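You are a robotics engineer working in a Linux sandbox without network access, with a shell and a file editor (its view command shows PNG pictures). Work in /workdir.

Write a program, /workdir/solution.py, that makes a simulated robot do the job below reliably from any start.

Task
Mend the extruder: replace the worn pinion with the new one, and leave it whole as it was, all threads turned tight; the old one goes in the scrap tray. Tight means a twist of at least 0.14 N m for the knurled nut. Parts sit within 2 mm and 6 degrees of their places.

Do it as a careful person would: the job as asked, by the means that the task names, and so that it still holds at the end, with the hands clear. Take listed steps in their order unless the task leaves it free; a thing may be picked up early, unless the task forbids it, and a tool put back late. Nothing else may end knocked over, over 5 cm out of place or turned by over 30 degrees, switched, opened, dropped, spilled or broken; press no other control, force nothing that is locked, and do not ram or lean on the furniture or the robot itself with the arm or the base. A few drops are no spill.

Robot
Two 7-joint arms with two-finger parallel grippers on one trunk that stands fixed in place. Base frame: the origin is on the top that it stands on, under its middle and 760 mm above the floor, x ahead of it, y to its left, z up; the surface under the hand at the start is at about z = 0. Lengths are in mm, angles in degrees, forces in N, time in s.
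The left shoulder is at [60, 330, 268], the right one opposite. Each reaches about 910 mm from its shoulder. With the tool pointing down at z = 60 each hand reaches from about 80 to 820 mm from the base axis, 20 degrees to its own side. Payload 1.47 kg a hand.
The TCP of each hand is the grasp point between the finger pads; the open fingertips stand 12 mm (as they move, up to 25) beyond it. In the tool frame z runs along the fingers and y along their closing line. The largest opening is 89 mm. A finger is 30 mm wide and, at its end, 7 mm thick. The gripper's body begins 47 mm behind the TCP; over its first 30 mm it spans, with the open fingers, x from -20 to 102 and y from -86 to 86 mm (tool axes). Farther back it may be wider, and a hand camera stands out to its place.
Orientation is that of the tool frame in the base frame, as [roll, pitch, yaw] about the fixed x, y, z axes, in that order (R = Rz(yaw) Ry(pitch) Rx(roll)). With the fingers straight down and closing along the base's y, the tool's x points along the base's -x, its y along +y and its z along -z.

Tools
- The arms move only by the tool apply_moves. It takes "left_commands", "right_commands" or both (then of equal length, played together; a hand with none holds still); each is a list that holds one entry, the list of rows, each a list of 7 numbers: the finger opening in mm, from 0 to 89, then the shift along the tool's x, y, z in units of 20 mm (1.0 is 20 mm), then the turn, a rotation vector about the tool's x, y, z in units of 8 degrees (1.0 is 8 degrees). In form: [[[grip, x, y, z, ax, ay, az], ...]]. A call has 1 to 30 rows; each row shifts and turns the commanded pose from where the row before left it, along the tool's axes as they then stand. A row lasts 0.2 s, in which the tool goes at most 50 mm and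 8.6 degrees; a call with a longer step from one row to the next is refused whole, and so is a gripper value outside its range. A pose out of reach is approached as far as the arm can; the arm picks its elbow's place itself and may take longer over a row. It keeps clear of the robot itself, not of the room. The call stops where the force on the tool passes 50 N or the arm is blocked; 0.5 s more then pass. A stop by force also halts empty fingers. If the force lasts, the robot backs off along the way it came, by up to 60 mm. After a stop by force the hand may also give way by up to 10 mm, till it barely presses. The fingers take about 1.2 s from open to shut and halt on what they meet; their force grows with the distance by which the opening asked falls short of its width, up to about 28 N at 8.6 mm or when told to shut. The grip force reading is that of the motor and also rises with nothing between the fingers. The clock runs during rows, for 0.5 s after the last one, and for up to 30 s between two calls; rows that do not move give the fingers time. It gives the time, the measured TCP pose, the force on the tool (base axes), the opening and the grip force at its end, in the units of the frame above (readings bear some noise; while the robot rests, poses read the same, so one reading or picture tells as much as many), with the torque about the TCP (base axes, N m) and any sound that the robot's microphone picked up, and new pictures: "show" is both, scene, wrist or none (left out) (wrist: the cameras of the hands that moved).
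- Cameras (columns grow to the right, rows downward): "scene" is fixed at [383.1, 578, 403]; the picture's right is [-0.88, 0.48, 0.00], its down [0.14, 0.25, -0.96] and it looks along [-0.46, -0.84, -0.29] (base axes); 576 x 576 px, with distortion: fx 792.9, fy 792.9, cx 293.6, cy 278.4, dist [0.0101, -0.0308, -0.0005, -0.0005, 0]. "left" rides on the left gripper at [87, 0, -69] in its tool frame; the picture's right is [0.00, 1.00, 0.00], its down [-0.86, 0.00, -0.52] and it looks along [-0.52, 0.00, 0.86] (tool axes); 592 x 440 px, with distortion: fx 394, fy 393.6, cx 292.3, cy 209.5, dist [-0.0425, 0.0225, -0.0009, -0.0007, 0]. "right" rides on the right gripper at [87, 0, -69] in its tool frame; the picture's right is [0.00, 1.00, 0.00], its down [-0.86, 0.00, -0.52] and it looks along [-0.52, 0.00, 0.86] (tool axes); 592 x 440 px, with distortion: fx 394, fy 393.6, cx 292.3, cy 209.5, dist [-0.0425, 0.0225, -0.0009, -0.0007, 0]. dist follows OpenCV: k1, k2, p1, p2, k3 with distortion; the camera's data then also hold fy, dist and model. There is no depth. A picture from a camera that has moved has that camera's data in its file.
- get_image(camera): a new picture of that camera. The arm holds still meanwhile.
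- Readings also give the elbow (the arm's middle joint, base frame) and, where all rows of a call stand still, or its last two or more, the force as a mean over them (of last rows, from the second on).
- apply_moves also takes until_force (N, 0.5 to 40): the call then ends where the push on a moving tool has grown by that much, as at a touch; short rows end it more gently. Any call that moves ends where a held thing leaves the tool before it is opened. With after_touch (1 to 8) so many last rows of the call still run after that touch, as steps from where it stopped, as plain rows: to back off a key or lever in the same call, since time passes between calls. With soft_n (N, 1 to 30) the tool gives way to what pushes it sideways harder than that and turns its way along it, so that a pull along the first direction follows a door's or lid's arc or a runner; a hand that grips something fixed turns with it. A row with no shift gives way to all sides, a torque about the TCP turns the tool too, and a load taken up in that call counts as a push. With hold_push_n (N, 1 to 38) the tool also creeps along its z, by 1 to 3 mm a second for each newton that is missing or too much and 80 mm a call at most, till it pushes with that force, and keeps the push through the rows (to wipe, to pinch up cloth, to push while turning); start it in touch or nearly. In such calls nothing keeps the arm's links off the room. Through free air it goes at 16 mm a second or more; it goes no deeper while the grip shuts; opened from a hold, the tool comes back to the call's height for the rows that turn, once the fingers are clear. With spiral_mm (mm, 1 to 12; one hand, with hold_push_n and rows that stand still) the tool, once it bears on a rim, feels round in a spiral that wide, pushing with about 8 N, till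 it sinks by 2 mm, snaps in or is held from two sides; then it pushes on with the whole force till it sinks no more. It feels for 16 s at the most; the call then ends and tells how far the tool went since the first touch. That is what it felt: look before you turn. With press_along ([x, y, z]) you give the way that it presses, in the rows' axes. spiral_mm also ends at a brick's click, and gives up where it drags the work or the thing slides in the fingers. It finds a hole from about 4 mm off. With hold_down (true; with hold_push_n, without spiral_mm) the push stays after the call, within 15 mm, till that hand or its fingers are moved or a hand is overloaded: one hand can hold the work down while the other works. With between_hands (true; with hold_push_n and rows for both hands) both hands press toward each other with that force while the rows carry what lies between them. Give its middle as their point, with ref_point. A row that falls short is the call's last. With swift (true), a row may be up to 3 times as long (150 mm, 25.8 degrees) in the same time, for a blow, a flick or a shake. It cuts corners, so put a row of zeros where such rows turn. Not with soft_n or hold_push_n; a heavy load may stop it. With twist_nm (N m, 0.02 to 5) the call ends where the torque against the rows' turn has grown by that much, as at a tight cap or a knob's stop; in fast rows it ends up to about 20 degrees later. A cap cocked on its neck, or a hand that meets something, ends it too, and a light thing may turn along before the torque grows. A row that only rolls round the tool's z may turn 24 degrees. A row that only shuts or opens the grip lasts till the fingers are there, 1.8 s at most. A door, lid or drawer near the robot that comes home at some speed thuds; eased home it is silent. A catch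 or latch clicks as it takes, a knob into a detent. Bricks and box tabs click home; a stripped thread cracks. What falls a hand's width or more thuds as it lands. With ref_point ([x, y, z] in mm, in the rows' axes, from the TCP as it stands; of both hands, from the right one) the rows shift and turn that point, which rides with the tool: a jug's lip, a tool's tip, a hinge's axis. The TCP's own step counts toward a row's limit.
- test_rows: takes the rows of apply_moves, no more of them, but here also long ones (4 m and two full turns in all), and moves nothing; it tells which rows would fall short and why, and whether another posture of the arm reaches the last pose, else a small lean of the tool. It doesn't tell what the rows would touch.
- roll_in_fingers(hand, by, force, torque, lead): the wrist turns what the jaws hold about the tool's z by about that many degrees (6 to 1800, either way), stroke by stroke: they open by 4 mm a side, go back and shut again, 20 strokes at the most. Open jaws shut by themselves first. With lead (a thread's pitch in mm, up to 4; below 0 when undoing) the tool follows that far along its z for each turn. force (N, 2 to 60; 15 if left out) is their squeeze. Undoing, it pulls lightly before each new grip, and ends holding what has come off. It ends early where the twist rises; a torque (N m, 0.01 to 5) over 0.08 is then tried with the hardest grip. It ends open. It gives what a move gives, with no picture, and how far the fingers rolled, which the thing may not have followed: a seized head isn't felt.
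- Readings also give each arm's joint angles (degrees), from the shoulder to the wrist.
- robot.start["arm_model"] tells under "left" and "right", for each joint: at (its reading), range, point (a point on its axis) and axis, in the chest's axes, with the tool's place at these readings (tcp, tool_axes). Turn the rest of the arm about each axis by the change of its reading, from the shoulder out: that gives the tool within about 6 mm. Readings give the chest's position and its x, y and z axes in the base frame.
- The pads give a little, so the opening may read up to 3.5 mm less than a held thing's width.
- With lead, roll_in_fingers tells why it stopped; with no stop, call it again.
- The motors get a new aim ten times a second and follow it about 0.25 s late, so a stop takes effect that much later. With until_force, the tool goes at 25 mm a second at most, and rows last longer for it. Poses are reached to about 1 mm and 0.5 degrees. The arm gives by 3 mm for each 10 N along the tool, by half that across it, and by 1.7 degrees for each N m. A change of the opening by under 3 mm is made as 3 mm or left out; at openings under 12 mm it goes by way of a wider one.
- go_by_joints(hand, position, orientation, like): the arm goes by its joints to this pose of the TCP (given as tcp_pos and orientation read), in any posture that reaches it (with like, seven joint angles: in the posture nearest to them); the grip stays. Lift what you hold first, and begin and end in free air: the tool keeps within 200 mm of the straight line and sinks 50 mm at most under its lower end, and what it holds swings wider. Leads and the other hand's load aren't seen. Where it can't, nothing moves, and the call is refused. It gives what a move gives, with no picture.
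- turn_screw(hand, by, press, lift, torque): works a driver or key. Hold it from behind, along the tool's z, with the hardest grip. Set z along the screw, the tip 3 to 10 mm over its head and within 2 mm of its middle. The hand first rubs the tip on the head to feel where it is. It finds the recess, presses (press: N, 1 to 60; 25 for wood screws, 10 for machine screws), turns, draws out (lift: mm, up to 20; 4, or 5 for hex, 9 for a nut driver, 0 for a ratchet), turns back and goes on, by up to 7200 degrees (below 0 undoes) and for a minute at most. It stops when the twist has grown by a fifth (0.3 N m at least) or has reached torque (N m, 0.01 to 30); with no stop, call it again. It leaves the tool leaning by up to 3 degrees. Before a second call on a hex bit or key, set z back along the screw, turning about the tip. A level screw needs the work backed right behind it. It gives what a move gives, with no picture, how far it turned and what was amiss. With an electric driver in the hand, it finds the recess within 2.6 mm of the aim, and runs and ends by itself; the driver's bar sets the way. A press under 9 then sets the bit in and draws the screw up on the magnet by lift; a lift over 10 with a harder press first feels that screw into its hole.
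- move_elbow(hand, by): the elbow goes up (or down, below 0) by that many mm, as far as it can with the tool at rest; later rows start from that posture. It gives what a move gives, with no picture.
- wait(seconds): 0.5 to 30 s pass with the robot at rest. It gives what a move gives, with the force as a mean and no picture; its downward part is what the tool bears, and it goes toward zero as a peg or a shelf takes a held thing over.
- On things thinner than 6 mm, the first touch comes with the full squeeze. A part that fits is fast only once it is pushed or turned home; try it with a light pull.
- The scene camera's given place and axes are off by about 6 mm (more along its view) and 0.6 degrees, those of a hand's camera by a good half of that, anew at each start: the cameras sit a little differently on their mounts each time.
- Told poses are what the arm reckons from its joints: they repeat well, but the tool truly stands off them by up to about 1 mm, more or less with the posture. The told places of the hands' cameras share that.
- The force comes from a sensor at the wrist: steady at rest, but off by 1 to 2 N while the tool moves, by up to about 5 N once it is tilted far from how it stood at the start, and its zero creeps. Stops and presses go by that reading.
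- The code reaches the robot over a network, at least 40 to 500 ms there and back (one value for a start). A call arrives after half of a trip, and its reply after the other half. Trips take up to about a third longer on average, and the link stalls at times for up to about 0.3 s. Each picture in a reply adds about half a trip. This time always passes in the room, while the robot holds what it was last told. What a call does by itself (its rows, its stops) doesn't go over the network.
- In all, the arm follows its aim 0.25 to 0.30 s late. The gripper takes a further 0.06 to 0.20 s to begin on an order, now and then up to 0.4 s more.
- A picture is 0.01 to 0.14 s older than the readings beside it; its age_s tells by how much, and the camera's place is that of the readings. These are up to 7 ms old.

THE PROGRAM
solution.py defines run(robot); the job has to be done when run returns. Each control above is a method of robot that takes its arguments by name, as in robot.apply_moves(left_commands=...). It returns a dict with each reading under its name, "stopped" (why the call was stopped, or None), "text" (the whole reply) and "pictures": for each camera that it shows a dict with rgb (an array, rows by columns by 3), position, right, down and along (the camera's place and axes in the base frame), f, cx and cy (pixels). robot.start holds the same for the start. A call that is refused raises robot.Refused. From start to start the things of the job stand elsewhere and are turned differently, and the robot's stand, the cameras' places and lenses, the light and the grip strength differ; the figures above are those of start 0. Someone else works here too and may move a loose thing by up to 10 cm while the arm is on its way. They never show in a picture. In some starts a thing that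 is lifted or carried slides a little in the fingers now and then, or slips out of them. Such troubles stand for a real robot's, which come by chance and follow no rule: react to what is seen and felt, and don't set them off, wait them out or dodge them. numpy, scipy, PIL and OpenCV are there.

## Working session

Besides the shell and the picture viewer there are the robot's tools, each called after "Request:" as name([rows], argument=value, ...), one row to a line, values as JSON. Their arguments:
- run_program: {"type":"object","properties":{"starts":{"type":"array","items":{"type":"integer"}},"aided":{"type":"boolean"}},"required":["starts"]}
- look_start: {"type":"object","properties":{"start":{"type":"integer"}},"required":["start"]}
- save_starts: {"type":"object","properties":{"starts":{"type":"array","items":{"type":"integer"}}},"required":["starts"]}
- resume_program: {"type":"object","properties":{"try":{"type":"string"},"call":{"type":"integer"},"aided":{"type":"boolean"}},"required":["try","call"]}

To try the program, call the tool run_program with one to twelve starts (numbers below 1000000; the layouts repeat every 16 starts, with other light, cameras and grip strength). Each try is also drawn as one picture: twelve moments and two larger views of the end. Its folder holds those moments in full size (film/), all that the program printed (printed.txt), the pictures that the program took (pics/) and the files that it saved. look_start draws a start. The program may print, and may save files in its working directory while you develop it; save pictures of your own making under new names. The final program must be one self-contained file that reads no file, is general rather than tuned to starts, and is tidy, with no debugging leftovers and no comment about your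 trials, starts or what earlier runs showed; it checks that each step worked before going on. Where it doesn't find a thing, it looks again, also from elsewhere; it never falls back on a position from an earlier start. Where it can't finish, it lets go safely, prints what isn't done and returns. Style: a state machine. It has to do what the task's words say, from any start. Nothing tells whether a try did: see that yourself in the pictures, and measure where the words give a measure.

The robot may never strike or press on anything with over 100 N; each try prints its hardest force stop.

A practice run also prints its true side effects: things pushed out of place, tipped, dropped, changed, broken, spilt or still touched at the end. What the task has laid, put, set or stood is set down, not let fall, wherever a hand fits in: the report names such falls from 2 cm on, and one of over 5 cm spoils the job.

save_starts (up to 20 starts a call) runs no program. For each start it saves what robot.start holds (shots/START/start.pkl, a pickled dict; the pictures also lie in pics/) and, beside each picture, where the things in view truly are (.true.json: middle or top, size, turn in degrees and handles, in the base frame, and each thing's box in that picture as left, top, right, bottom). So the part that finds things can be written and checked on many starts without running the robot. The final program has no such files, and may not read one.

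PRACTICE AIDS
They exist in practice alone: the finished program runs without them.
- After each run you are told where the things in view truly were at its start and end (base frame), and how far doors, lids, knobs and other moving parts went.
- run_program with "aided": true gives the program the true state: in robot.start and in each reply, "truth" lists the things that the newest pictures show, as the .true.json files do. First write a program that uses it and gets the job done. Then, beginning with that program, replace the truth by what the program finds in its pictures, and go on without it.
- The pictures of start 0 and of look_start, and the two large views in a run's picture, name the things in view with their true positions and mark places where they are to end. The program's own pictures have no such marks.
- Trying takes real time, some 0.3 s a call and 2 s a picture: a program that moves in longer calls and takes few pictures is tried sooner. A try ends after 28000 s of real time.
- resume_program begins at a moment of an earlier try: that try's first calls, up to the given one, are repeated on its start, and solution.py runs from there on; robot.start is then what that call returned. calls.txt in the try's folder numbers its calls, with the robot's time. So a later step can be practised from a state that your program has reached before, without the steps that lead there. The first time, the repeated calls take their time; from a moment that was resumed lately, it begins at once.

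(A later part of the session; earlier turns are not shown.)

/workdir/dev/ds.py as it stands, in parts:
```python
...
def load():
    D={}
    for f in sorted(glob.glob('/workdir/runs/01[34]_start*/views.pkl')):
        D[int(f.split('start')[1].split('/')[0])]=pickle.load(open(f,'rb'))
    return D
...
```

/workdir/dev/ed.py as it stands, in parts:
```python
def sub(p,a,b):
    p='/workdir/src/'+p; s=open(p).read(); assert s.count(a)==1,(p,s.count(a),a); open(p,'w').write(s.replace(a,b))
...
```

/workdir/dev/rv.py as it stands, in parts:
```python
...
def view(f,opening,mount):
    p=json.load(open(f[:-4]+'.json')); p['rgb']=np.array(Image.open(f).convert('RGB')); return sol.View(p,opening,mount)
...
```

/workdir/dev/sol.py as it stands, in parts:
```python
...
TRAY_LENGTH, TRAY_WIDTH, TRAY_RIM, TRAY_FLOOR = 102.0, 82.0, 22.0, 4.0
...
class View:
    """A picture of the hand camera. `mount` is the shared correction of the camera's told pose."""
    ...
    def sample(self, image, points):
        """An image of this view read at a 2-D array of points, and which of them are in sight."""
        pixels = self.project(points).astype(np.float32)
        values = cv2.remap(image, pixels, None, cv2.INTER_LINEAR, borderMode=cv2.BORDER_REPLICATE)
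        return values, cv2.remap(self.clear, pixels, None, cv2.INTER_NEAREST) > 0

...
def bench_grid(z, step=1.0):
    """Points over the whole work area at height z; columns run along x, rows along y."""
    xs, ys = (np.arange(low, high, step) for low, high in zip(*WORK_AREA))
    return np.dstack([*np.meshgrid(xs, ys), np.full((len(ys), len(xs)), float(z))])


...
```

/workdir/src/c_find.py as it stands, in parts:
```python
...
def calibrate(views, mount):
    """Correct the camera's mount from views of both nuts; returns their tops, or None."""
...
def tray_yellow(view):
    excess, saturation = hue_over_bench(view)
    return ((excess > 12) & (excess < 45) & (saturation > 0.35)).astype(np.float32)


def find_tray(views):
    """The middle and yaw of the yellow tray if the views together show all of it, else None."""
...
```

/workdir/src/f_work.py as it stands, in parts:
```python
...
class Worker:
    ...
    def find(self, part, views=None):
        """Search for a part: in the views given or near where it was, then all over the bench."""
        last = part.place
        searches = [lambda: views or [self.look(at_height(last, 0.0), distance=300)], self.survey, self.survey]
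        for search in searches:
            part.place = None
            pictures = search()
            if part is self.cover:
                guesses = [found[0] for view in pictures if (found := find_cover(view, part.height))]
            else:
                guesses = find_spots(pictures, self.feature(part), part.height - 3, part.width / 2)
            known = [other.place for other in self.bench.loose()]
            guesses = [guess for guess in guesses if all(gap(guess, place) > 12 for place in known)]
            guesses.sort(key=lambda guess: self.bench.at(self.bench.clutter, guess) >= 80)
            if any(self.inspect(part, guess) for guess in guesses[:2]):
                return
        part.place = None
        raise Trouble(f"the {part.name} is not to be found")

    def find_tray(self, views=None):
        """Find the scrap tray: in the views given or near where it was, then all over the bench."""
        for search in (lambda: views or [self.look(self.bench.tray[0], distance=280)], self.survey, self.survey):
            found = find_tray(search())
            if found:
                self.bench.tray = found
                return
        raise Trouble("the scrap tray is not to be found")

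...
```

```bash
cd /workdir && cat src/g_job.py; cat dev/mk.py
```

```text
# ---------------------------------------------------------------------------------------------
# The job
# ---------------------------------------------------------------------------------------------

STROKE_YAWS = (-110.0, 70.0)
THREAD_STROKES = 12
NUT_REST = 81.0
NARROW_OPENING = 22.0


class State(Enum):
    SURVEY = auto()
    SET_OUT = auto()
    UNDO_NUT = auto()
    LIFT_COVER = auto()
    SCRAP_WORN = auto()
    FIT_PINION = auto()
    FIT_COVER = auto()
    FIT_NUT = auto()
    CHECK = auto()
    RECOVER = auto()
    GIVE_UP = auto()
    DONE = auto()


class Repair(Worker):
    """The state machine. Each state's method does one step and returns the next state."""

    def __init__(self, robot):
        super().__init__(robot)
        self.surveyed = self.scrapped = False
        self.tight = []
        self.setbacks = 0

    def run(self):
        state = State.SURVEY
        while state is not State.DONE:
            try:
                state = getattr(self, "on_" + state.name.lower())()
            except (Trouble, self.hand.robot.Refused) as trouble:
                print(f"{state.name}: {trouble}")
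                self.setbacks += 1
                if isinstance(trouble, Blocked):
                    self.bench.bumps.append(self.hand.pose)
                if state is State.GIVE_UP:
                    return
                state = State.RECOVER if self.setbacks <= 8 else State.GIVE_UP

    def next_step(self):
        """The first step of the job that is not done."""
        if not self.surveyed:
            return State.SURVEY
        if not self.bench.kept_free:
            return State.SET_OUT
        if self.worn.fitted:
            if any(nut.fitted for nut in self.nuts):
                return State.UNDO_NUT
            return State.LIFT_COVER if self.cover.fitted else State.SCRAP_WORN
        for done, state in ((self.scrapped, State.SCRAP_WORN), (self.new.fitted, State.FIT_PINION),
                            (self.cover.fitted, State.FIT_COVER), (len(self.tight) == 2, State.FIT_NUT)):
            if not done:
                return state
        return State.CHECK

    # Places on the extruder

    def on_extruder(self, along, z):
        middle, yaw = self.bench.extruder
        return at_height(middle + along * heading(yaw), z)

    @property
    def lengthwise(self):
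        """The hand's yaw whose fingers close across the extruder."""
        return wrap(self.bench.extruder[1] + 90, 180) - 90

    def see_cover_seated(self):
        """Look at the cover on the extruder and take the extruder's place from it."""
        self.cover.place, self.cover.yaw = self.on_extruder(0, COVER_SEAT), self.bench.extruder[1]
        views = [self.hand.view()]
        while not self.sight(self.cover, views[-1], within=3):
            if len(views) == 3:
                return False
            views.append(self.look(self.cover.top, distance=150, unlike=views))
        self.bench.extruder = (self.cover.place, self.cover.yaw)
        return True

    # States

    def on_survey(self):
        hand = self.hand
        hand.open(89)
        hand.swing("right", Pose(np.array([100.0, -720.0, 330.0]), -84.0), (-84, -5, 0, 125, 0, 50, 0))
        hand.swing("left", survey_poses()[0], (61, -64, 0, 153, 0, 82, 42))
        views = self.survey()
        pairs = [pair for view in views if (pair := find_nut_pair(view))]
        if not pairs:
            raise Trouble("the extruder's nuts are not to be seen")
        middle = np.median(pairs, axis=0).mean(0)
        close = []
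        for yaw, tilt, back, z in ((-135, 0, 25, 150), (-90, 10, 10, 145), (-45, 15, 10, 160), (0, 0, 25, 140), (45, 0, 25, 150)):
            pose = Pose(at_height(middle - back * heading(yaw), z), yaw, tilt)
            if hand.reaches([pose]):
                hand.move(pose)
                close.append(hand.view())
        tops = calibrate(views + close, hand.mount)
        if tops is None:
            raise Trouble("the views of the extruder do not agree")
        middle, yaw = tops.mean(0), angle_of(tops[1] - tops[0])
        holes = [hole for view in close if (hole := find_shaft_hole(view, at_height(middle, NUT_SEAT))) is not None]
        if not holes:
            raise Trouble("the cover's shaft hole is not to be seen")
        if (np.median(holes, axis=0) - middle) @ heading(yaw) < 0:
            yaw += 180
        for nut, top in zip(self.nuts, tops):
            nut.place = at_height(top, NUT_SEAT)
        self.bench.extruder = (middle, yaw)
        self.find_tray(views + close)
        self.bench.learn(views + close)
        self.find(self.new, views + close)
        self.bench.learn(views + close)
        self.surveyed = True
        return self.next_step()

    def on_set_out(self):
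        """Have the new pinion ready, and a place for the cover, before anything is taken apart."""
        cover = self.cover
        self.set_out(self.new)
        cover.hold = grip_point(cover, 0)
        self.bench.kept_free[cover] = self.choose(self.set_down_options(cover, 0), cover.opening, 35)[0]
        return self.next_step()

    def reach_nut(self, nut, yaw):
        """Put the open fingers round a nut on its stud."""
        hand = self.hand
        hand.open(nut.opening)
        self.travel(Pose.putting(grip_point(nut, 0), nut.middle, yaw).backed(40))
        if not self.sight(nut, hand.view(), within=6):
            raise Trouble("the nut is not on its stud")
        pose = Pose.putting(grip_point(nut, 0), nut.middle, yaw)
        hand.move(pose.backed(16), step=20)
        if not self.close_on(nut, pose, nut.opening):
            raise Trouble("the fingers do not get round the nut")
        return pose

    def pulls_back(self, lift, rest_force):
        """Raise the hand a little; returns whether what it holds is still fast."""
        hand = self.hand
        hand.play(hand.rows_through([hand.pose.shifted(lift * UP)], 2, 5) + hand.still(3))
        return hand.read("contact_force")[2] < rest_force - 1.6

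    def stroke_back(self, pose):
        """Let go of the nut, turn back to a pose and grip it again; returns the force without it."""
        hand, nut = self.hand, self.hand.load
        hand.load, hand.opening = None, nut.opening
        hand.play(hand.still() + hand.spin(pose.yaw - hand.pose.yaw) + hand.still())
        if not hand.is_at(pose, 1.3):
            hand.move(pose)
        rest_force = hand.read("contact_force")[2]
        if not hand.grip(nut):
            raise Trouble("the nut is no longer between the fingers")
        return rest_force

    def on_undo_nut(self):
        hand, nut = self.hand, next(nut for nut in self.nuts if nut.fitted)
        start, rest_force = self.reach_nut(nut, STROKE_YAWS[0]), None
        for stroke in range(1, 2 * THREAD_STROKES + 1):
            hand.play(hand.spin(180))
            if stroke >= THREAD_STROKES:
                low = hand.pose
                if not self.pulls_back(2, rest_force) and not self.pulls_back(3, rest_force):
                    break
                hand.move(low)
            rest_force = self.stroke_back(start.shifted(min(stroke, THREAD_STROKES) * THREAD_PITCH / 2 * UP))
        else:
            raise Trouble("the nut does not come off")
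        nut.fitted = False
        hand.move(hand.pose.shifted(10 * UP), step=10)
        self.check_hold(nut)
        self.park(nut)
        return self.next_step()

    def lift_off(self, part, opening, pin_top):
        """Take a part that sits on pins straight up off them."""
        hand = self.hand
        pose = Pose.putting(grip_point(part, 0), part.middle, self.lengthwise)
        rest_force = hand.read("contact_force")[2]
        hand.move(pose.backed(14), step=15)
        if not self.close_on(part, pose, opening):
            raise Trouble(f"the fingers do not get round the {part.name}")
        self.check_hold(part)
        seat = part.place
        if self.pulls_back(3, rest_force - 1) and self.pulls_back(3, rest_force - 1):
            hand.feel(pose)
            raise Trouble(f"the {part.name} sticks")
        part.fitted = False
        hand.move(pose.shifted((pin_top + 5 - seat[2]) * UP), step=5)
        return seat

    def on_lift_cover(self):
        cover = self.cover
        self.hand.open(cover.opening)
        self.travel(Pose(self.on_extruder(0, 140), self.lengthwise))
        if not self.see_cover_seated():
            raise Trouble("the cover is not to be seen on the extruder")
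        self.travel(Pose(self.on_extruder(0, 125), self.lengthwise))
        seat = self.lift_off(cover, cover.opening, STUD_TOP)
        self.bench.extruder = (seat, cover.yaw)
        self.park(cover)
        return self.next_step()

    def on_scrap_worn(self):
        hand, worn = self.hand, self.worn
        if worn.fitted:
            hand.open(NARROW_OPENING)
            worn.place = self.on_extruder(SHAFT_OFFSET, PINION_SEAT)
            self.travel(Pose(at_height(worn.place, 125), self.lengthwise))
            self.lift_off(worn, NARROW_OPENING, SHAFT_TOP)
        elif hand.load is not worn:
            self.pick(worn)
        for _ in range(3):
            middle, yaw = self.bench.tray
            floor = at_height(middle, TRAY_FLOOR + worn.rise)
            options = [(tilt + abs(along) / 3 + abs(across) / 2,
                        Pose.putting(worn.hold, floor + along * heading(yaw) + across * heading(yaw + 90), turn, tilt))
                       for along, across, turn, tilt in product((0, -16, 16), (0, -8, 8), range(0, 360, 45), (0, 20))]
            pose, way = self.choose(options, NARROW_OPENING, 55, but=worn)
            hand.move(*way, step=30)
            view = hand.view()
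            yellow, seen = view.sample(tray_yellow(view), level_grid(at_height(middle, TRAY_FLOOR), 30, 2, yaw))
            if yellow[seen].mean() > 0.7:
                break
            self.find_tray()
        else:
            raise Trouble("the scrap tray does not stay in sight")
        self.lower(worn, pose, [], NARROW_OPENING + 4)
        worn.place = at_height(worn.place, TRAY_FLOOR)
        if not self.sight(worn, hand.view(), within=25):
            raise Trouble("the worn pinion is not to be seen in the tray")
        self.scrapped = True
        return self.next_step()

    def fit(self, part, seat, pin_top, yaw, opening):
        """Fetch a part and seat it; if it does not go on, set it down and take it afresh."""
        for _ in range(4):
            self.fetch(part)
            if self.slide_on(part, seat, pin_top, yaw()):
                part.fitted = True
                self.hand.open(opening)
                return
            self.park(part)
        raise Trouble(f"the {part.name} does not go on")

    def on_fit_pinion(self):
        self.fit(self.new, self.on_extruder(SHAFT_OFFSET, PINION_SEAT), SHAFT_TOP, lambda: self.lengthwise, NARROW_OPENING)
        yaw = self.bench.extruder[1]
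        self.bench.extruder = (self.new.place - SHAFT_OFFSET * heading(yaw), yaw)
        self.hand.retreat(50)
        return self.next_step()

    def on_fit_cover(self):
        cover = self.cover
        self.fit(cover, self.on_extruder(0, COVER_SEAT), STUD_TOP,
                 lambda: self.bench.extruder[1] - round(cover.hold_yaw / 180) * 180, cover.opening)
        self.hand.retreat(50)
        if not self.see_cover_seated():
            raise Trouble("the cover is not to be seen on the extruder")
        return self.next_step()

    def tighten(self, pose, rest_twist):
        """From a fresh grip, turn a seated nut on in small steps; returns the greatest twist that it took."""
        hand, twists = self.hand, [0.0]
        self.stroke_back(pose)
        while len(twists) < 25 and twists[-1] < TWIST_AIM:
            hand.play(hand.spin(-float(np.clip(50 * (TWIST_AIM - twists[-1]), 3, 8)), step=4) + hand.still(2))
            twists.append(hand.read("torque")[2] - rest_twist)
            if max(twists[:-4], default=0) > max(TWIST_NEEDED + 0.03, *twists[-4:]):
                break
        return max(twists)

    def on_fit_nut(self):
        hand, nut = self.hand, next(nut for nut in self.nuts if nut not in self.tight)
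        if not nut.fitted:
            stud = self.on_extruder(STUD_SPACING * (self.nuts.index(nut) - 0.5), NUT_REST)
            self.fit(nut, stud, STUD_TOP, lambda: STROKE_YAWS[1], nut.opening)
            hand.retreat(30)
        rest_twist = hand.read("torque")[2]
        start = self.reach_nut(nut, STROKE_YAWS[1])
        for stroke in range(1, 2 * THREAD_STROKES + 1):
            press = [[0, 0, 0, 0.8 / 20, 0, 0, 0]]
            if hand.play(press + hand.spin(-180, step=22.5 if stroke < THREAD_STROKES - 2 else 12), twist_nm=0.08):
                break
            sunk = min(stroke * THREAD_PITCH / 2, nut.place[2] - NUT_SEAT)
            self.stroke_back(start.shifted(-sunk * UP))
        else:
            raise Trouble("the nut does not come down on the cover")
        twist = self.tighten(Pose(start.place + (NUT_SEAT - nut.place[2]) * UP, STROKE_YAWS[1] - 30), rest_twist)
        nut.place = at_height(nut.place, NUT_SEAT)
        hand.open(nut.opening)
        hand.retreat(45)
        if twist < TWIST_NEEDED + 0.02:
            raise Trouble(f"the nut took only {twist:.2f} N m")
        print(f"A nut is tight at {twist:.2f} N m after {stroke} strokes.")
        self.tight.append(nut)
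        self.see_cover_seated()
        return self.next_step()

    def on_check(self):
        self.hand.open(89)
        self.travel(survey_poses()[1])
        print("The extruder is mended.")
        return State.DONE

    def on_recover(self):
        hand, part = self.hand, self.hand.load
        if part is None or part.fitted or hand.width < part.width - 5:
            hand.open(max(hand.opening, NARROW_OPENING if part is None else part.opening))
            if part is not None and not part.fitted:
                last = part.place = hand.from_tool(part.hold)
            hand.retreat(30)
            if part is not None and not part.fitted:
                if part is self.cover and gap(last, self.on_extruder(0, 0)) < 10 and self.see_cover_seated():
                    part.fitted = True
                else:
                    self.find(part)
        else:
            hand.move(hand.pose.shifted(30 * UP), step=15)
            self.park(part)
        return self.next_step()

    def on_give_up(self):
        print("gave up")
        return State.DONE


def run(robot):
    Repair(robot).run()
import sys, glob, argparse
a=argparse.ArgumentParser(); a.add_argument('--state'); a.add_argument('--first',default=''); a.add_argument('--hook'); a.add_argument('--final',action='store_true'); a=a.parse_args()
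src=''.join(open(f).read() for f in sorted(glob.glob('/workdir/src/[a-z]_*.py')))
open('/workdir/dev/sol.py','w').write(src)
if not a.final:
    src+=f"\nSTATE={open(a.state).read() if a.state else ''!r}\nFIRST={a.first!r}\nHOOK={open(a.hook).read() if a.hook else ''!r}\n"+open('/workdir/dev/debug.py').read()
open('/workdir/solution.py','w').write(src); compile(src,'solution.py','exec')
```

```bash
cd /workdir && cat dev/debug.py; echo ------; cat dev/t_cal.py; echo ------; cat dev/lg.sh; echo -----; cat dev/rv.py; echo ----; cat dev/ed.py dev/ds.py dev/mont.py; ls runs | tail -20
```

```text
# ======== development wrapper ========
import pickle, base64, zlib, traceback, time
np.set_printoptions(precision=1, suppress=True, linewidth=200)
class Spy:
    def __init__(s, robot):
        s._r = robot; s.start = robot.start; s.Refused = robot.Refused; s.n = 0; s.truth = {}; s.tests = 0; s.t = 0
    def __getattr__(s, name):
        f = getattr(s._r, name)
        def call(**kw):
            s.n += 1
            rep = f(**kw)
            if name == 'test_rows': s.tests += 1; return rep
            for t in rep.get('truth', []): s.truth.setdefault(t['name'], {}); 
            if name == 'get_image':
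                if 'truth' in rep: LOG('    pic', s.n, ' '.join(f"{t['name'].replace('extruder ', '')[:6]}{[int(v) for v in t['centre']]}{t['yaw']:.0f}/{t['tilt']}".replace(' ', '') for t in rep['truth'] if any(k in t['name'] for k in ('knurled', 'pinion', 'extruder', 'tray'))))
                else: LOG('    pic', s.n)
                return rep
            s.t = rep['t']
            opts = {k: v for k, v in kw.items() if not k.endswith('commands')} if name == 'apply_moves' else name
            ex = {k: v for k, v in rep.items() if k not in ('text', 'truth', 'pictures', 't', 'stopped') and not k.startswith(('left', 'right', 'chest', 'stop'))}
            LOG('   ', s.n, rep['t'], f"T{s.tests}" if s.tests else '', len(kw.get('left_commands', [[]])[0]), rep['left_tcp_pos'], rep['left_orientation'], 'F', rep['left_contact_force'], 'Tz', rep['left_torque'][2], 'w', rep['left_grip_width'], 'J7', rep['left_joint angles'][6], opts or '', ex or '', (rep['stopped'] or '')[:170])
            s.tests = 0
            return rep
        return call
_log = open('log.txt', 'w')
def LOG(*a): print(*a, file=_log, flush=True)
def fmt(v):
    if isinstance(v, Part): return f"<{v.name} {v.place} {v.yaw:.1f}{' lying' if v.lying else ''} hold {v.hold}>"
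    if isinstance(v, Pose): return f"P({v.place} {v.yaw:.0f} {v.tilt:.0f})"
    if isinstance(v, (tuple, list)): return '[' + ' '.join(fmt(x) for x in v[:3]) + ']' if len(v) < 8 else f'[{len(v)}]'
    if isinstance(v, (View,)) or callable(v): return ''
    if isinstance(v, float): return f'{v:.2f}'
    return str(v)
def trace(cls, name):
    f = getattr(cls, name)
    def g(self, *a, **k):
        if name.startswith('on_'):
            n = self.hand.robot.n; LOG('==', name, 'call', n, 't', self.hand.robot.t)
            r, rd = self.hand.robot, self.hand.reading; self.hand.robot = self.hand.reading = None; grid = self.bench.grid; self.bench.grid = None
            open(f'state_{n}.b64', 'w').write(base64.b64encode(zlib.compress(pickle.dumps(dump(self)))).decode())
            self.hand.robot, self.hand.reading, self.bench.grid = r, rd, grid
        try: out = f(self, *a, **k)
        except Exception as e: LOG('!!', name, repr(e)); raise
        LOG(' ', name, *[fmt(x) for x in a], '->', fmt(out))
        return out
    setattr(cls, name, g)
def dump(job):
    P = job.bench.parts
    d = {k: v for k, v in vars(job).items() if k not in ('hand', 'bench', 'nuts', 'cover', 'worn', 'new', 'tight')}
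    return dict(job=d, tight=[P.index(p) for p in job.tight], parts=[dict(vars(p)) for p in P], bench={k: v for k, v in vars(job.bench).items() if k not in ('parts', 'grid', 'kept_free', 'bumps')}, kept={P.index(k): vars(v) for k, v in job.bench.kept_free.items()},
                mount=job.hand.mount, opening=job.hand.opening, load=None if job.hand.load is None else P.index(job.hand.load))
def restore(job, b):
    d = pickle.loads(zlib.decompress(base64.b64decode(b))); P = job.bench.parts
    vars(job).update(d['job']); job.tight = [P[i] for i in d['tight']]
    for p, v in zip(P, d['parts']): vars(p).update(v)
    vars(job.bench).update(d['bench']); job.bench.kept_free = {P[k]: Pose(**v) for k, v in d.get('kept', {}).items()}; job.hand.mount[:] = d['mount']; job.hand.opening = d['opening']; job.hand.load = None if d['load'] is None else P[d['load']]
for _n in [n for n in dir(Repair) if n.startswith('on_') and n != 'on_extruder'] + ['sight', 'inspect', 'find', 'find_tray', 'pick', 'check_hold', 'choose', 'slide_on', 'tighten', 'pulls_back', 'see_cover_seated', 'close_on', 'lower']:
    if hasattr(Repair, _n): trace(Repair, _n)
def run(robot):
    job = Repair(Spy(robot))
    if STATE:
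        restore(job, STATE); Repair.on_survey = lambda self: getattr(State, FIRST) if FIRST else self.next_step()
    if HOOK: exec(HOOK, globals())
    try: job.run()
    except Exception:
        print(traceback.format_exc()[-900:]); LOG(traceback.format_exc())
    LOG('mount', job.hand.mount, 'end', job.hand.robot.t)
------
import sys; sys.path.insert(0,'/workdir/dev')
from rv import *; from sol import *; import ds
D=ds.load(); S={}
for k,V in D.items(): S[k]=([(v['pic'],v['w']) for v in V if v['hand']=='left'], ds.tr(V,'extruder cover')['centre'][1], ds.tr(V,'pinion')['centre'], None)
for r,ye,p in (('021_start115',-23,(89,197)),('021_start116',-23,(74,54)),('021_start126',-23,(47,-60))):
    L=[]
    for f in files(r)[:10]:
        q=json.load(open(f[:-4]+'.json')); q['rgb']=np.array(Image.open(f).convert('RGB')); L.append((q,89))
    S[r[-3:]]=(L,ye,p,None)
rng=np.random.default_rng(int(sys.argv[2]) if len(sys.argv)>2 else 0); bad=float(sys.argv[1])
def degrade(p,gain,blur):
    q=dict(p); im=np.array(p['rgb'],np.float32)
    if bad: im=np.clip(cv2.GaussianBlur(im,(0,0),blur)*gain+rng.normal(size=im.shape)*3*bad,0,255)
    q['rgb']=im; return q
for k,(L,ye,pin,_) in S.items():
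    gain=np.exp(rng.normal()*0.15*bad+rng.normal(size=3)*0.05*bad); blur=0.9*bad
    m=np.zeros(6); vs=[View(degrade(p,gain,blur),w,m) for p,w in L]; n=sum(find_nut_pair(v) is not None for v in vs)
    tops=calibrate(vs,m)
    if tops is None: print(k,n,'FAIL'); continue
    holes=[h[1]-ye for v in vs[-5:] if (h:=find_shaft_hole(v,at_height(tops.mean(0),76))) is not None]
    sp=find_spots(vs,brassiness,14); tr=find_tray(vs)
    print(k,n,'pin',[round(gap(s,pin)) for s in sp[:3]],"tray",tr and (tr[0][:2],round(tr[1])),sum(find_tray([v]) is not None for v in vs),np.round(gain,2) if bad else '')
------
#!/bin/bash
# usage: lg.sh run from_call [to_call] : compact log
f=$(ls -d runs/$1* | head -1)/log.txt
awk -v a=$2 -v b=${3:-99999} '{ if ($1 ~ /^[0-9]+$/) n=$1; else if ($1=="pic") n=$2; if (n>=a && n<=b) print }' $f | sed -E 's/ +/ /g; s/\[-?1(79|80)\.[0-9], /[/; s/, /,/g; s/ body[^ ]*//; s/ Tz / T/' | cut -c1-${W:-200}
-----
"""views of a run"""
import sys, glob, json, pickle, zlib, base64, numpy as np
from PIL import Image
sys.path.insert(0,'/workdir/dev')
import sol
np.set_printoptions(precision=1, suppress=True, linewidth=160)
def rundir(r): return sorted(glob.glob(f'/workdir/runs/{r}*'))[0]
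def state(r,k=-1):
    fs=sorted(glob.glob(rundir(r)+'/state_*.b64'),key=lambda f:int(f.split('_')[-1][:-4]))
    return pickle.loads(zlib.decompress(base64.b64decode(open(fs[k]).read())))
def files(r): return sorted(glob.glob(rundir(r)+'/pics/*_left.png'))[1:]
def view(f,opening,mount):
    p=json.load(open(f[:-4]+'.json')); p['rgb']=np.array(Image.open(f).convert('RGB')); return sol.View(p,opening,mount)
def views(r,a,b,opening=89):
    m=state(r)['mount']; return [view(f,opening,m) for f in files(r)[a:b]]
import cv2
def mapimg(H,vmax=160,marks=(),k=2,label=''):
    im=cv2.applyColorMap(np.clip(H/vmax*255,0,255).astype(np.uint8),cv2.COLORMAP_TURBO); im[H<=0]=255
    im=cv2.resize(im[::-1],None,fx=k,fy=k,interpolation=cv2.INTER_NEAREST)
    P=lambda p:(int((p[0]+45)*k/2),int((290-p[1])*k/2))
    for x in range(0,400,100): cv2.putText(im,str(x),P((x,-285)),0,0.35,(0,0,0))
    for y in range(-200,300,100): cv2.putText(im,str(y),P((-45,y)),0,0.35,(0,0,0))
    for i,m in enumerate(marks): cv2.circle(im,P(m),3,(255,0,255),-1); cv2.putText(im,str(i),P(m+np.array([4,0,0])),0,0.35,(0,0,0))
    cv2.putText(im,label,(30,12),0,0.4,(255,255,255))
    return im
----
def sub(p,a,b):
    p='/workdir/src/'+p; s=open(p).read(); assert s.count(a)==1,(p,s.count(a),a); open(p,'w').write(s.replace(a,b))
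def between(p,a,b,new):
    p='/workdir/src/'+p; s=open(p).read(); i=s.index(a); j=s.index(b,i+1) if b else len(s); open(p,'w').write(s[:i]+new+s[j:])
import pickle, glob, numpy as np, cv2
from PIL import Image
np.set_printoptions(precision=2, suppress=True, linewidth=160)
def load():
    D={}
    for f in sorted(glob.glob('/workdir/runs/01[34]_start*/views.pkl')):
        D[int(f.split('start')[1].split('/')[0])]=pickle.load(open(f,'rb'))
    return D
def proj(pic,P):
    R=np.array([pic['right'],pic['down'],pic['along']]).T
    K=np.array([[pic['f'],0,pic['cx']],[0,pic['fy'],pic['cy']],[0,0,1]])
    Q=(np.atleast_2d(P).astype(float)-np.array(pic['position']))@R
    return cv2.projectPoints(Q,np.zeros(3),np.zeros(3),K,np.array(pic['dist'],float))[0][:,0]
def tr(V,name):
    for v in V[::-1]:
        for t in v['truth']:
            if t['name']==name: return t
import sys
from PIL import Image, ImageDraw
def mont(files, out, cols=2, crop=None, scale=1):
    ims=[]
    for f in files:
        im=Image.open(f).convert('RGB')
        if crop: im=im.crop(crop)
        if scale!=1: im=im.resize((int(im.width*scale),int(im.height*scale)),Image.LANCZOS)
        ImageDraw.Draw(im).text((3,3),'/'.join(f.split('/')[-3::2]),fill=(255,255,0))
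        ims.append(im)
    w=max(i.width for i in ims); h=max(i.height for i in ims)
    m=Image.new('RGB',(w*cols,h*((len(ims)+cols-1)//cols)))
    for k,i in enumerate(ims): m.paste(i,((k%cols)*w,(k//cols)*h))
    m.save(out)
if __name__=='__main__':
    import argparse
    a=argparse.ArgumentParser(); a.add_argument('files',nargs='+'); a.add_argument('-o',default='/tmp/m.png'); a.add_argument('-c',type=int,default=2); a.add_argument('--crop'); a.add_argument('-s',type=float,default=1)
    a=a.parse_args(); mont(a.files,a.o,a.c,tuple(map(int,a.crop.split(','))) if a.crop else None,a.s)
014_start103
014_start104
014_start105
014_start107
014_start108
014_start96
014_start97
014_start98
014_start99
015_start98
016_start98
017_start97
018_start97
019_start97
020_start97
021_start114
021_start115
021_start116
021_start126
022_start116
```

```bash
cd /workdir && python3 dev/mk.py && cat > /tmp/t105.py <<'E'
import sys; sys.path.insert(0,'/workdir/dev')
from rv import *; from sol import *; import ds
D=ds.load(); V=D[105]; m=np.zeros(6); vs=[View(v['pic'],v['w'],m) for v in V if v['hand']=='left']
calibrate(vs,m)
print(ds.tr(V,'scrap tray') or [t for t in V[0]['truth']])
grid = bench_grid(TRAY_RIM - 1)
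samples = [view.sample(tray_yellow(view), grid) for view in vs]
share = sum(plan * seen for plan, seen in samples) / np.maximum(sum(seen * 1.0 for _, seen in samples), 1)
ims=[(share*255).astype(np.uint8)[::-1]]+[((p*s*200+s*55).astype(np.uint8))[::-1] for p,s in samples]
ims+= [ims[0]*0]*(-len(ims)%6)
im=np.vstack([np.hstack(ims[i:i+6]) for i in range(0,len(ims),6)])
cv2.imwrite('/tmp/m.png',cv2.resize(im,None,fx=0.6,fy=0.6))
print([find_tray([v]) for v in vs])
E
python3 /tmp/t105.py
```

```text
{'name': 'scrap tray', 'centre': [95.0, -167.0, 11.0], 'size': [80.0, 100.0, 22.0], 'yaw': -136.0, 'tilt': 0, 'foot_top_z': [0.0, 22.0]}
[None, None, (array([  96.33, -167.11,    0.  ]), 134.16968536376953), (array([  95.17, -167.8 ,    0.  ]), 134.02898025512695), None, None, None, None, None, None, None]
```

View /tmp/m.png

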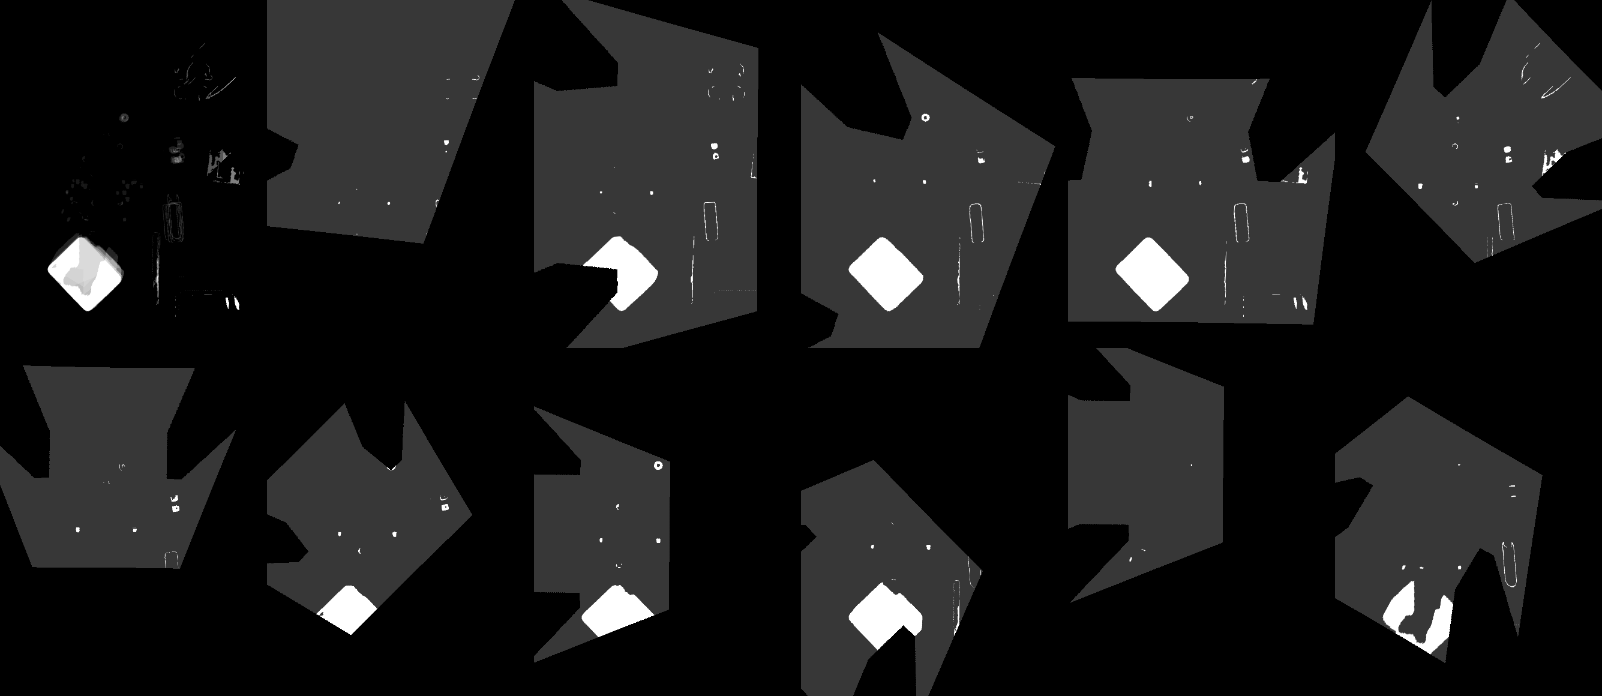

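```bash
cd /workdir && python3 - <<'E'
import sys; sys.path.insert(0,'dev')
from ed import *
sub('f_work.py','''            found = find_tray(search())
            if found:
                self.bench.tray = found
                return
''','''            pictures = search()
            for group in (pictures, *([view] for view in pictures)):
                if found := find_tray(group):
                    self.bench.tray = found
                    return
''')
sub('g_job.py','self.find_tray(views + close)','self.find_tray(views)')
E
sed -i 's/tr=find_tray(vs)/tr=find_tray(vs[:-5])/' dev/t_cal.py && python3 dev/mk.py && python3 dev/t_cal.py 0
```

```text
10 10 pin [1, 112, 92] tray (array([ 128.91, -162.11]), 155) 3 
14 10 pin [1, 232, 223] tray (array([  80.35, -146.43]), 30) 7 
100 9 pin [3, 184, 177] tray (array([ 109.24, -147.79]), 36) 5 
101 9 pin [6, 156, 160] tray (array([  28.45, -159.83]), 161) 3 
102 9 pin [4, 230, 215] tray (array([ 113.56, -144.3 ]), 20) 5 
103 9 pin [1, 209, 231] tray (array([  92.81, -128.54]), 165) 6 
104 10 pin [0, 94, 112] tray (array([  37.98, -149.74]), 178) 4 
105 10 pin [1, 120, 370] tray (array([  96.23, -166.84]), 134) 2 
107 9 pin [2, 40, 66] tray (array([  78.63, -200.33]), 169) 4 
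108 8 pin [0, 206, 64] tray (array([  63.87, -134.43]), 151) 5 
96 10 pin [0, 56, 64] tray (array([  53.  , -197.92]), 10) 4 
97 10 pin [1, 113, 289] tray (array([  27.54, -114.21]), 176) 6 
98 8 pin [1, 79, 95] tray (array([  20.74, -183.47]), 174) 5 
99 9 pin [2, 218, 239] tray (array([  33.36, -117.36]), 103) 4 
115 9 pin [1, 219, 240] tray (array([  32.61, -117.07]), 102) 3 
116 9 pin [1, 183, 177] tray (array([ 108.02, -146.85]), 36) 6 
126 9 pin [1, 224, 232] tray (array([  79.15, -145.83]), 30) 6 
```

Request:
run_program(starts=[132,130,133,140], aided=true)

```text
start 132: the program ran to its end; ended at 1225 s after 672 calls; force stops 1, the hardest at 50 N; side effects: none; picture: runs/023_start132/film.png
truly, at the start (base frame, mm): idler roller middle [132.0, -36.0, 58.0], turned -90.0 degrees; pinion middle [74.0, 54.0, 8.0], turned -87.0 degrees; extruder cover middle [132.0, -23.0, 72.0], turned -90.0 degrees; knurled nut middle [132.0, 7.0, 83.0], turned -90.0 degrees; knurled nut middle [132.0, -53.0, 83.0], turned -90.0 degrees; worn pinion middle [132.0, -20.0, 59.0], turned -90.0 degrees; scrap top [107.0, -147.0, 4.0], turned -54.0 degrees; bench power supply power switch middle [398.0, -300.0, 64.0], turned to -12.0 degrees (shut -12.0, open 12.0); small monitor power switch middle [565.0, 145.0, 109.0], turned to -12.0 degrees (shut -12.0, open 12.0); bench power supply middle [481.0, -260.0, 75.0], turned -90.0 degrees; soldering station power switch middle [310.0, 196.0, 59.0], turned to -12.0 degrees (shut -12.0, open 12.0); bench power supply volts dial middle [394.0, -238.0, 62.0], turned to 0.0 degrees (shut 0.0, open 270.0); test cradle clamp middle [300.0, -193.0, 87.0], turned to 105.0 degrees (shut 0.0, open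 105.0); soldering station middle [374.0, 240.0, 45.0], turned -90.0 degrees; solder reel middle [262.0, 140.0, 36.0], turned -90.0 degrees; red banana plug middle [343.0, -280.0, 33.0], turned -90.0 degrees
truly, at the end (base frame, mm): idler roller middle [132.0, -36.0, 58.0], turned -91.0 degrees; pinion middle [132.0, -20.0, 59.0], turned -79.0 degrees; extruder cover middle [132.0, -23.0, 72.0], turned -91.0 degrees; knurled nut middle [133.0, 7.0, 83.0], turned 20.0 degrees; knurled nut middle [131.0, -53.0, 83.0], turned 72.0 degrees; worn pinion middle [109.0, -146.0, 13.0], turned -89.0 degrees; scrap top [107.0, -148.0, 4.0], turned -54.0 degrees; extruder body middle [132.0, -23.0, 45.0], turned -91.0 degrees; lithium cell middle [248.0, -81.0, 9.0], turned -85.0 degrees; test cradle clamp middle [300.0, -193.0, 87.0], turned to 105.0 degrees (shut 0.0, open 105.0); driver board middle [255.0, 40.0, 4.0], turned -82.0 degrees; lithium cell middle [311.0, -91.0, 9.0], turned -85.0 degrees; solder reel middle [261.0, 139.0, 36.0], turned -88.0 degrees; flux brush middle [215.0, -160.0, 10.0], turned -90.0 degrees; plywood tag middle [345.0, 30.0, 3.0], turned -96.0 degrees; scrap tray middle [107.0, -148.0, 11.0], turned -54.0 degrees
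truly, parts that move: bench power supply power switch turns from -12 (shut) to 12 (open) degrees: -12 at the start, -12 to -12 on the way, -12 at the end; small monitor power switch turns from -12 (shut) to 12 (open) degrees: -12 at the start, -12 to -12 on the way, -12 at the end; soldering station power switch turns from -12 (shut) to 12 (open) degrees: -12 at the start, -12 to -12 on the way, -12 at the end; bench power supply volts dial turns from 0 (shut) to 270 (open) degrees: 0 at the start, 0 to 0 on the way, 0 at the end; test cradle clamp turns from 0 (shut) to 105 (open) degrees: 105 at the start, 103.5 to 105 on the way, 105 at the end; soldering station heat dial turns from 0 (shut) to 180 (open) degrees: 0 at the start, 0 to 0 on the way, 0 at the end; cell charger test button slides from 0 (shut) to 3 (open) mm: -0 at the start, -0 to -0 on the way, -0 at the end
SET_OUT: the hand was stopped on its way: stopped in row 2 (left hand): the force on the tool changed by as much as was asked; the commanded pose now lies on the row's line, as far along as the tool got
SET_OUT: the hand was stopped on its way: stopped in row 15 (left hand): the force on the tool changed by as much as was asked; the commanded pose now lies on the row's line, as far along as the tool got
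SET_OUT: the arm does not reach a pose
UNDO_NUT: the arm does not reach a pose
UNDO_NUT: the hand was stopped on its way: stopped in row 19 (left hand): the force on the tool passed its limit at 50 N (the readings are from after the stop); the commanded pose is now the measured one
A nut is tight at 0.21 N m after 12 strokes.
A nut is tight at 0.21 N m after 12 strokes.
The extruder is mended.

start 130: the program ran to its end; ended at 807 s after 460 calls; force stops 0; side effects: none; picture: runs/023_start130/film.png
truly, at the start (base frame, mm): idler roller middle [132.0, -136.0, 58.0], turned -90.0 degrees; pinion middle [178.0, -18.0, 9.0], turned -119.0 degrees; extruder cover middle [132.0, -123.0, 72.0], turned -90.0 degrees; knurled nut middle [132.0, -93.0, 83.0], turned -90.0 degrees; knurled nut middle [132.0, -153.0, 83.0], turned -90.0 degrees; worn pinion middle [132.0, -120.0, 59.0], turned -90.0 degrees; scrap top [18.0, -184.0, 4.0], turned -96.0 degrees; bench power supply power switch middle [398.0, -400.0, 64.0], turned to -12.0 degrees (shut -12.0, open 12.0); reflow hot plate start button middle [411.0, -558.0, 23.0], slid to -0.0 (shut 0.0, open 3.0); bench power supply middle [481.0, -360.0, 75.0], turned -90.0 degrees; reflow hot plate power switch middle [410.0, -592.0, 22.0], turned to -12.0 degrees (shut -12.0, open 12.0); reflow hot plate middle [490.0, -540.0, 32.0], turned -90.0 degrees; bench power supply volts dial middle [394.0, -338.0, 62.0], turned to 0.0 degrees (shut 0.0, open 270.0); red test lead middle [361.0, -421.0, 15.0]; red banana plug middle [343.0, -380.0, 33.0], turned -90.0 degrees; blinker board middle [300.0, -530.0, 4.0], turned -102.0 degrees
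truly, at the end (base frame, mm): idler roller middle [132.0, -136.0, 58.0], turned -86.0 degrees; pinion middle [132.0, -120.0, 59.0], turned 125.0 degrees; extruder cover middle [132.0, -123.0, 72.0], turned -91.0 degrees; knurled nut middle [132.0, -93.0, 83.0], turned 42.0 degrees; knurled nut middle [131.0, -153.0, 83.0], turned 61.0 degrees; worn pinion middle [20.0, -183.0, 13.0], turned -47.0 degrees; scrap top [18.0, -184.0, 4.0], turned -96.0 degrees; solder reel middle [262.0, 40.0, 36.0], turned -90.0 degrees; extruder body middle [132.0, -123.0, 45.0], turned -91.0 degrees; driver board middle [255.0, -60.0, 4.0], turned -82.0 degrees; soldering station heat dial middle [306.0, 134.0, 28.0], turned to 0.0 degrees (shut 0.0, open 180.0); plywood tag middle [345.0, -70.0, 3.0], turned -96.0 degrees; lithium cell middle [248.0, -181.0, 9.0], turned -85.0 degrees; soldering station middle [374.0, 140.0, 45.0], turned -90.0 degrees; lithium cell middle [311.0, -191.0, 9.0], turned -85.0 degrees; test cradle clamp middle [300.0, -293.0, 87.0], turned to 105.0 degrees (shut 0.0, open 105.0)
truly, parts that move: bench power supply power switch turns from -12 (shut) to 12 (open) degrees: -12 at the start, -12 to -12 on the way, -12 at the end; reflow hot plate start button slides from 0 (shut) to 3 (open) mm: -0 at the start, -0 to -0 on the way, -0 at the end; reflow hot plate power switch turns from -12 (shut) to 12 (open) degrees: -12 at the start, -12 to -12 on the way, -12 at the end; bench power supply volts dial turns from 0 (shut) to 270 (open) degrees: 0 at the start, 0 to 0 on the way, 0 at the end; soldering station power switch turns from -12 (shut) to 12 (open) degrees: -12 at the start, -12 to -12 on the way, -12 at the end; small monitor power switch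 turns from -12 (shut) to 12 (open) degrees: -12 at the start, -12 to -12 on the way, -12 at the end; soldering station heat dial turns from 0 (shut) to 180 (open) degrees: 0 at the start, 0 to 0 on the way, 0 at the end; test cradle clamp turns from 0 (shut) to 105 (open) degrees: 105 at the start, 105 to 105 on the way, 105 at the end
A nut is tight at 0.22 N m after 12 strokes.
A nut is tight at 0.22 N m after 12 strokes.
The extruder is mended.

start 133: the program ran to its end; ended at 698 s after 402 calls; force stops 0; side effects: none; picture: runs/023_start133/film.png
truly, at the start (base frame, mm): idler roller middle [132.0, -36.0, 58.0], turned -90.0 degrees; pinion middle [101.0, 57.0, 14.0], turned 68.0 degrees; extruder cover middle [132.0, -23.0, 72.0], turned -90.0 degrees; knurled nut middle [132.0, 7.0, 83.0], turned -90.0 degrees; knurled nut middle [132.0, -53.0, 83.0], turned -90.0 degrees; worn pinion middle [132.0, -20.0, 59.0], turned -90.0 degrees; scrap top [26.0, -159.0, 4.0], turned -109.0 degrees; fume extractor rotor middle [533.0, -610.0, 108.0], turned to -0.0 degrees (shut 0.0, open 360.0); reflow hot plate middle [490.0, -440.0, 32.0], turned -90.0 degrees; reflow hot plate start button middle [411.0, -458.0, 23.0], slid to -0.0 (shut 0.0, open 3.0); bench power supply power switch middle [398.0, -300.0, 64.0], turned to -12.0 degrees (shut -12.0, open 12.0); reflow hot plate power switch middle [410.0, -492.0, 22.0], turned to -12.0 degrees (shut -12.0, open 12.0); bench power supply middle [481.0, -260.0, 75.0], turned -90.0 degrees; fume extractor middle [535.0, -610.0, 87.0], turned -90.0 degrees; bench power supply volts dial middle [394.0, -238.0, 62.0], turned to 0.0 degrees (shut 0.0, open 270.0); red test lead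 middle [361.0, -321.0, 15.0]
truly, at the end (base frame, mm): idler roller middle [132.0, -36.0, 58.0], turned -90.0 degrees; pinion middle [132.0, -20.0, 59.0], turned 50.0 degrees; extruder cover middle [132.0, -23.0, 72.0], turned -91.0 degrees; knurled nut middle [133.0, 7.0, 83.0], turned 74.0 degrees; knurled nut middle [131.0, -53.0, 83.0], turned 74.0 degrees; worn pinion middle [30.0, -160.0, 13.0], turned -45.0 degrees; scrap top [26.0, -160.0, 4.0], turned -109.0 degrees; extruder body middle [132.0, -23.0, 45.0], turned -91.0 degrees; lithium cell middle [248.0, -81.0, 9.0], turned -85.0 degrees; test cradle clamp middle [300.0, -193.0, 87.0], turned to 105.0 degrees (shut 0.0, open 105.0); driver board middle [255.0, 40.0, 4.0], turned -82.0 degrees; lithium cell middle [311.0, -91.0, 9.0], turned -85.0 degrees; solder reel middle [262.0, 140.0, 36.0], turned -90.0 degrees; flux brush middle [215.0, -160.0, 10.0], turned -90.0 degrees; plywood tag middle [345.0, 30.0, 3.0], turned -96.0 degrees; heat gun middle [325.0, -735.0, 97.0], turned -90.0 degrees
truly, parts that move: fume extractor rotor turns from 0 (shut) to 360 (open) degrees: -0 at the start, -0 to -0 on the way, -0 at the end; reflow hot plate start button slides from 0 (shut) to 3 (open) mm: -0 at the start, -0 to -0 on the way, -0 at the end; bench power supply power switch turns from -12 (shut) to 12 (open) degrees: -12 at the start, -12 to -12 on the way, -12 at the end; reflow hot plate power switch turns from -12 (shut) to 12 (open) degrees: -12 at the start, -12 to -12 on the way, -12 at the end; bench power supply volts dial turns from 0 (shut) to 270 (open) degrees: 0 at the start, 0 to 0 on the way, 0 at the end; soldering station power switch turns from -12 (shut) to 12 (open)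 degrees: -12 at the start, -12 to -12 on the way, -12 at the end; test cradle clamp turns from 0 (shut) to 105 (open) degrees: 105 at the start, 105 to 105 on the way, 105 at the end; small monitor power switch turns from -12 (shut) to 12 (open) degrees: -12 at the start, -12 to -12 on the way, -12 at the end
A nut is tight at 0.18 N m after 12 strokes.
A nut is tight at 0.24 N m after 12 strokes.
The extruder is mended.

start 140: the program ran to its end; ended at 736 s after 397 calls; force stops 0; side effects: none; picture: runs/023_start140/film.png
truly, at the start (base frame, mm): idler roller middle [132.0, 14.0, 58.0], turned -90.0 degrees; pinion middle [178.0, -118.0, 9.0], turned -33.0 degrees; extruder cover middle [132.0, 27.0, 72.0], turned -90.0 degrees; knurled nut middle [132.0, 57.0, 83.0], turned -90.0 degrees; knurled nut middle [132.0, -3.0, 83.0], turned -90.0 degrees; worn pinion middle [132.0, 30.0, 59.0], turned -90.0 degrees; scrap top [63.0, -135.0, 4.0], turned -119.0 degrees; small monitor power switch middle [565.0, 195.0, 109.0], turned to -12.0 degrees (shut -12.0, open 12.0); drill charging dock middle [485.0, 95.0, 12.0], turned -90.0 degrees; soldering station power switch middle [310.0, 246.0, 59.0], turned to -12.0 degrees (shut -12.0, open 12.0); charger front sprung contact middle [485.0, -13.0, 32.0], slid to -0.0 (shut 0.0, open 7.0); soldering station middle [374.0, 290.0, 45.0], turned -90.0 degrees; charger rear sprung contact middle [525.0, -13.0, 32.0], slid to -0.0 (shut 0.0, open 7.0); test cradle clamp middle [300.0, -143.0, 87.0], turned to 105.0 degrees (shut 0.0, open 105.0); plywood tag middle [345.0, 80.0, 3.0], turned -96.0 degrees; solder reel middle [262.0, 190.0, 36.0], turned -90.0 degrees
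truly, at the end (base frame, mm): idler roller middle [132.0, 14.0, 58.0], turned -90.0 degrees; pinion middle [132.0, 30.0, 59.0], turned -20.0 degrees; extruder cover middle [132.0, 28.0, 72.0], turned -91.0 degrees; knurled nut middle [132.0, 57.0, 83.0], turned 38.0 degrees; knurled nut middle [132.0, -3.0, 83.0], turned 129.0 degrees; worn pinion middle [65.0, -135.0, 13.0], turned -105.0 degrees; scrap top [63.0, -136.0, 4.0], turned -119.0 degrees; test cradle clamp middle [300.0, -143.0, 87.0], turned to 105.0 degrees (shut 0.0, open 105.0); extruder body middle [132.0, 27.0, 45.0], turned -91.0 degrees; lithium cell middle [248.0, -31.0, 9.0], turned -85.0 degrees; flux brush middle [215.0, -110.0, 10.0], turned -90.0 degrees; lithium cell middle [311.0, -41.0, 9.0], turned -85.0 degrees; driver board middle [255.0, 90.0, 4.0], turned -82.0 degrees; plywood tag middle [345.0, 80.0, 3.0], turned -96.0 degrees; solder reel middle [262.0, 190.0, 36.0], turned -90.0 degrees; heat gun middle [325.0, -685.0, 97.0], turned -90.0 degrees
truly, parts that move: small monitor power switch turns from -12 (shut) to 12 (open) degrees: -12 at the start, -12 to -12 on the way, -12 at the end; soldering station power switch turns from -12 (shut) to 12 (open) degrees: -12 at the start, -12 to -12 on the way, -12 at the end; charger front sprung contact slides from 0 (shut) to 7 (open) mm: -0 at the start, -0 to -0 on the way, -0 at the end; charger rear sprung contact slides from 0 (shut) to 7 (open) mm: -0 at the start, -0 to -0 on the way, -0 at the end; test cradle clamp turns from 0 (shut) to 105 (open) degrees: 105 at the start, 105 to 105 on the way, 105 at the end; cell charger test button slides from 0 (shut) to 3 (open) mm: -0 at the start, -0 to -0 on the way, -0 at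 the end; soldering station heat dial turns from 0 (shut) to 180 (open) degrees: 0 at the start, 0 to 0 on the way, 0 at the end; bench power supply volts dial turns from 0 (shut) to 270 (open) degrees: 0 at the start, 0 to 0 on the way, 0 at the end
A nut is tight at 0.21 N m after 12 strokes.
A nut is tight at 0.23 N m after 12 strokes.
The extruder is mended.
```

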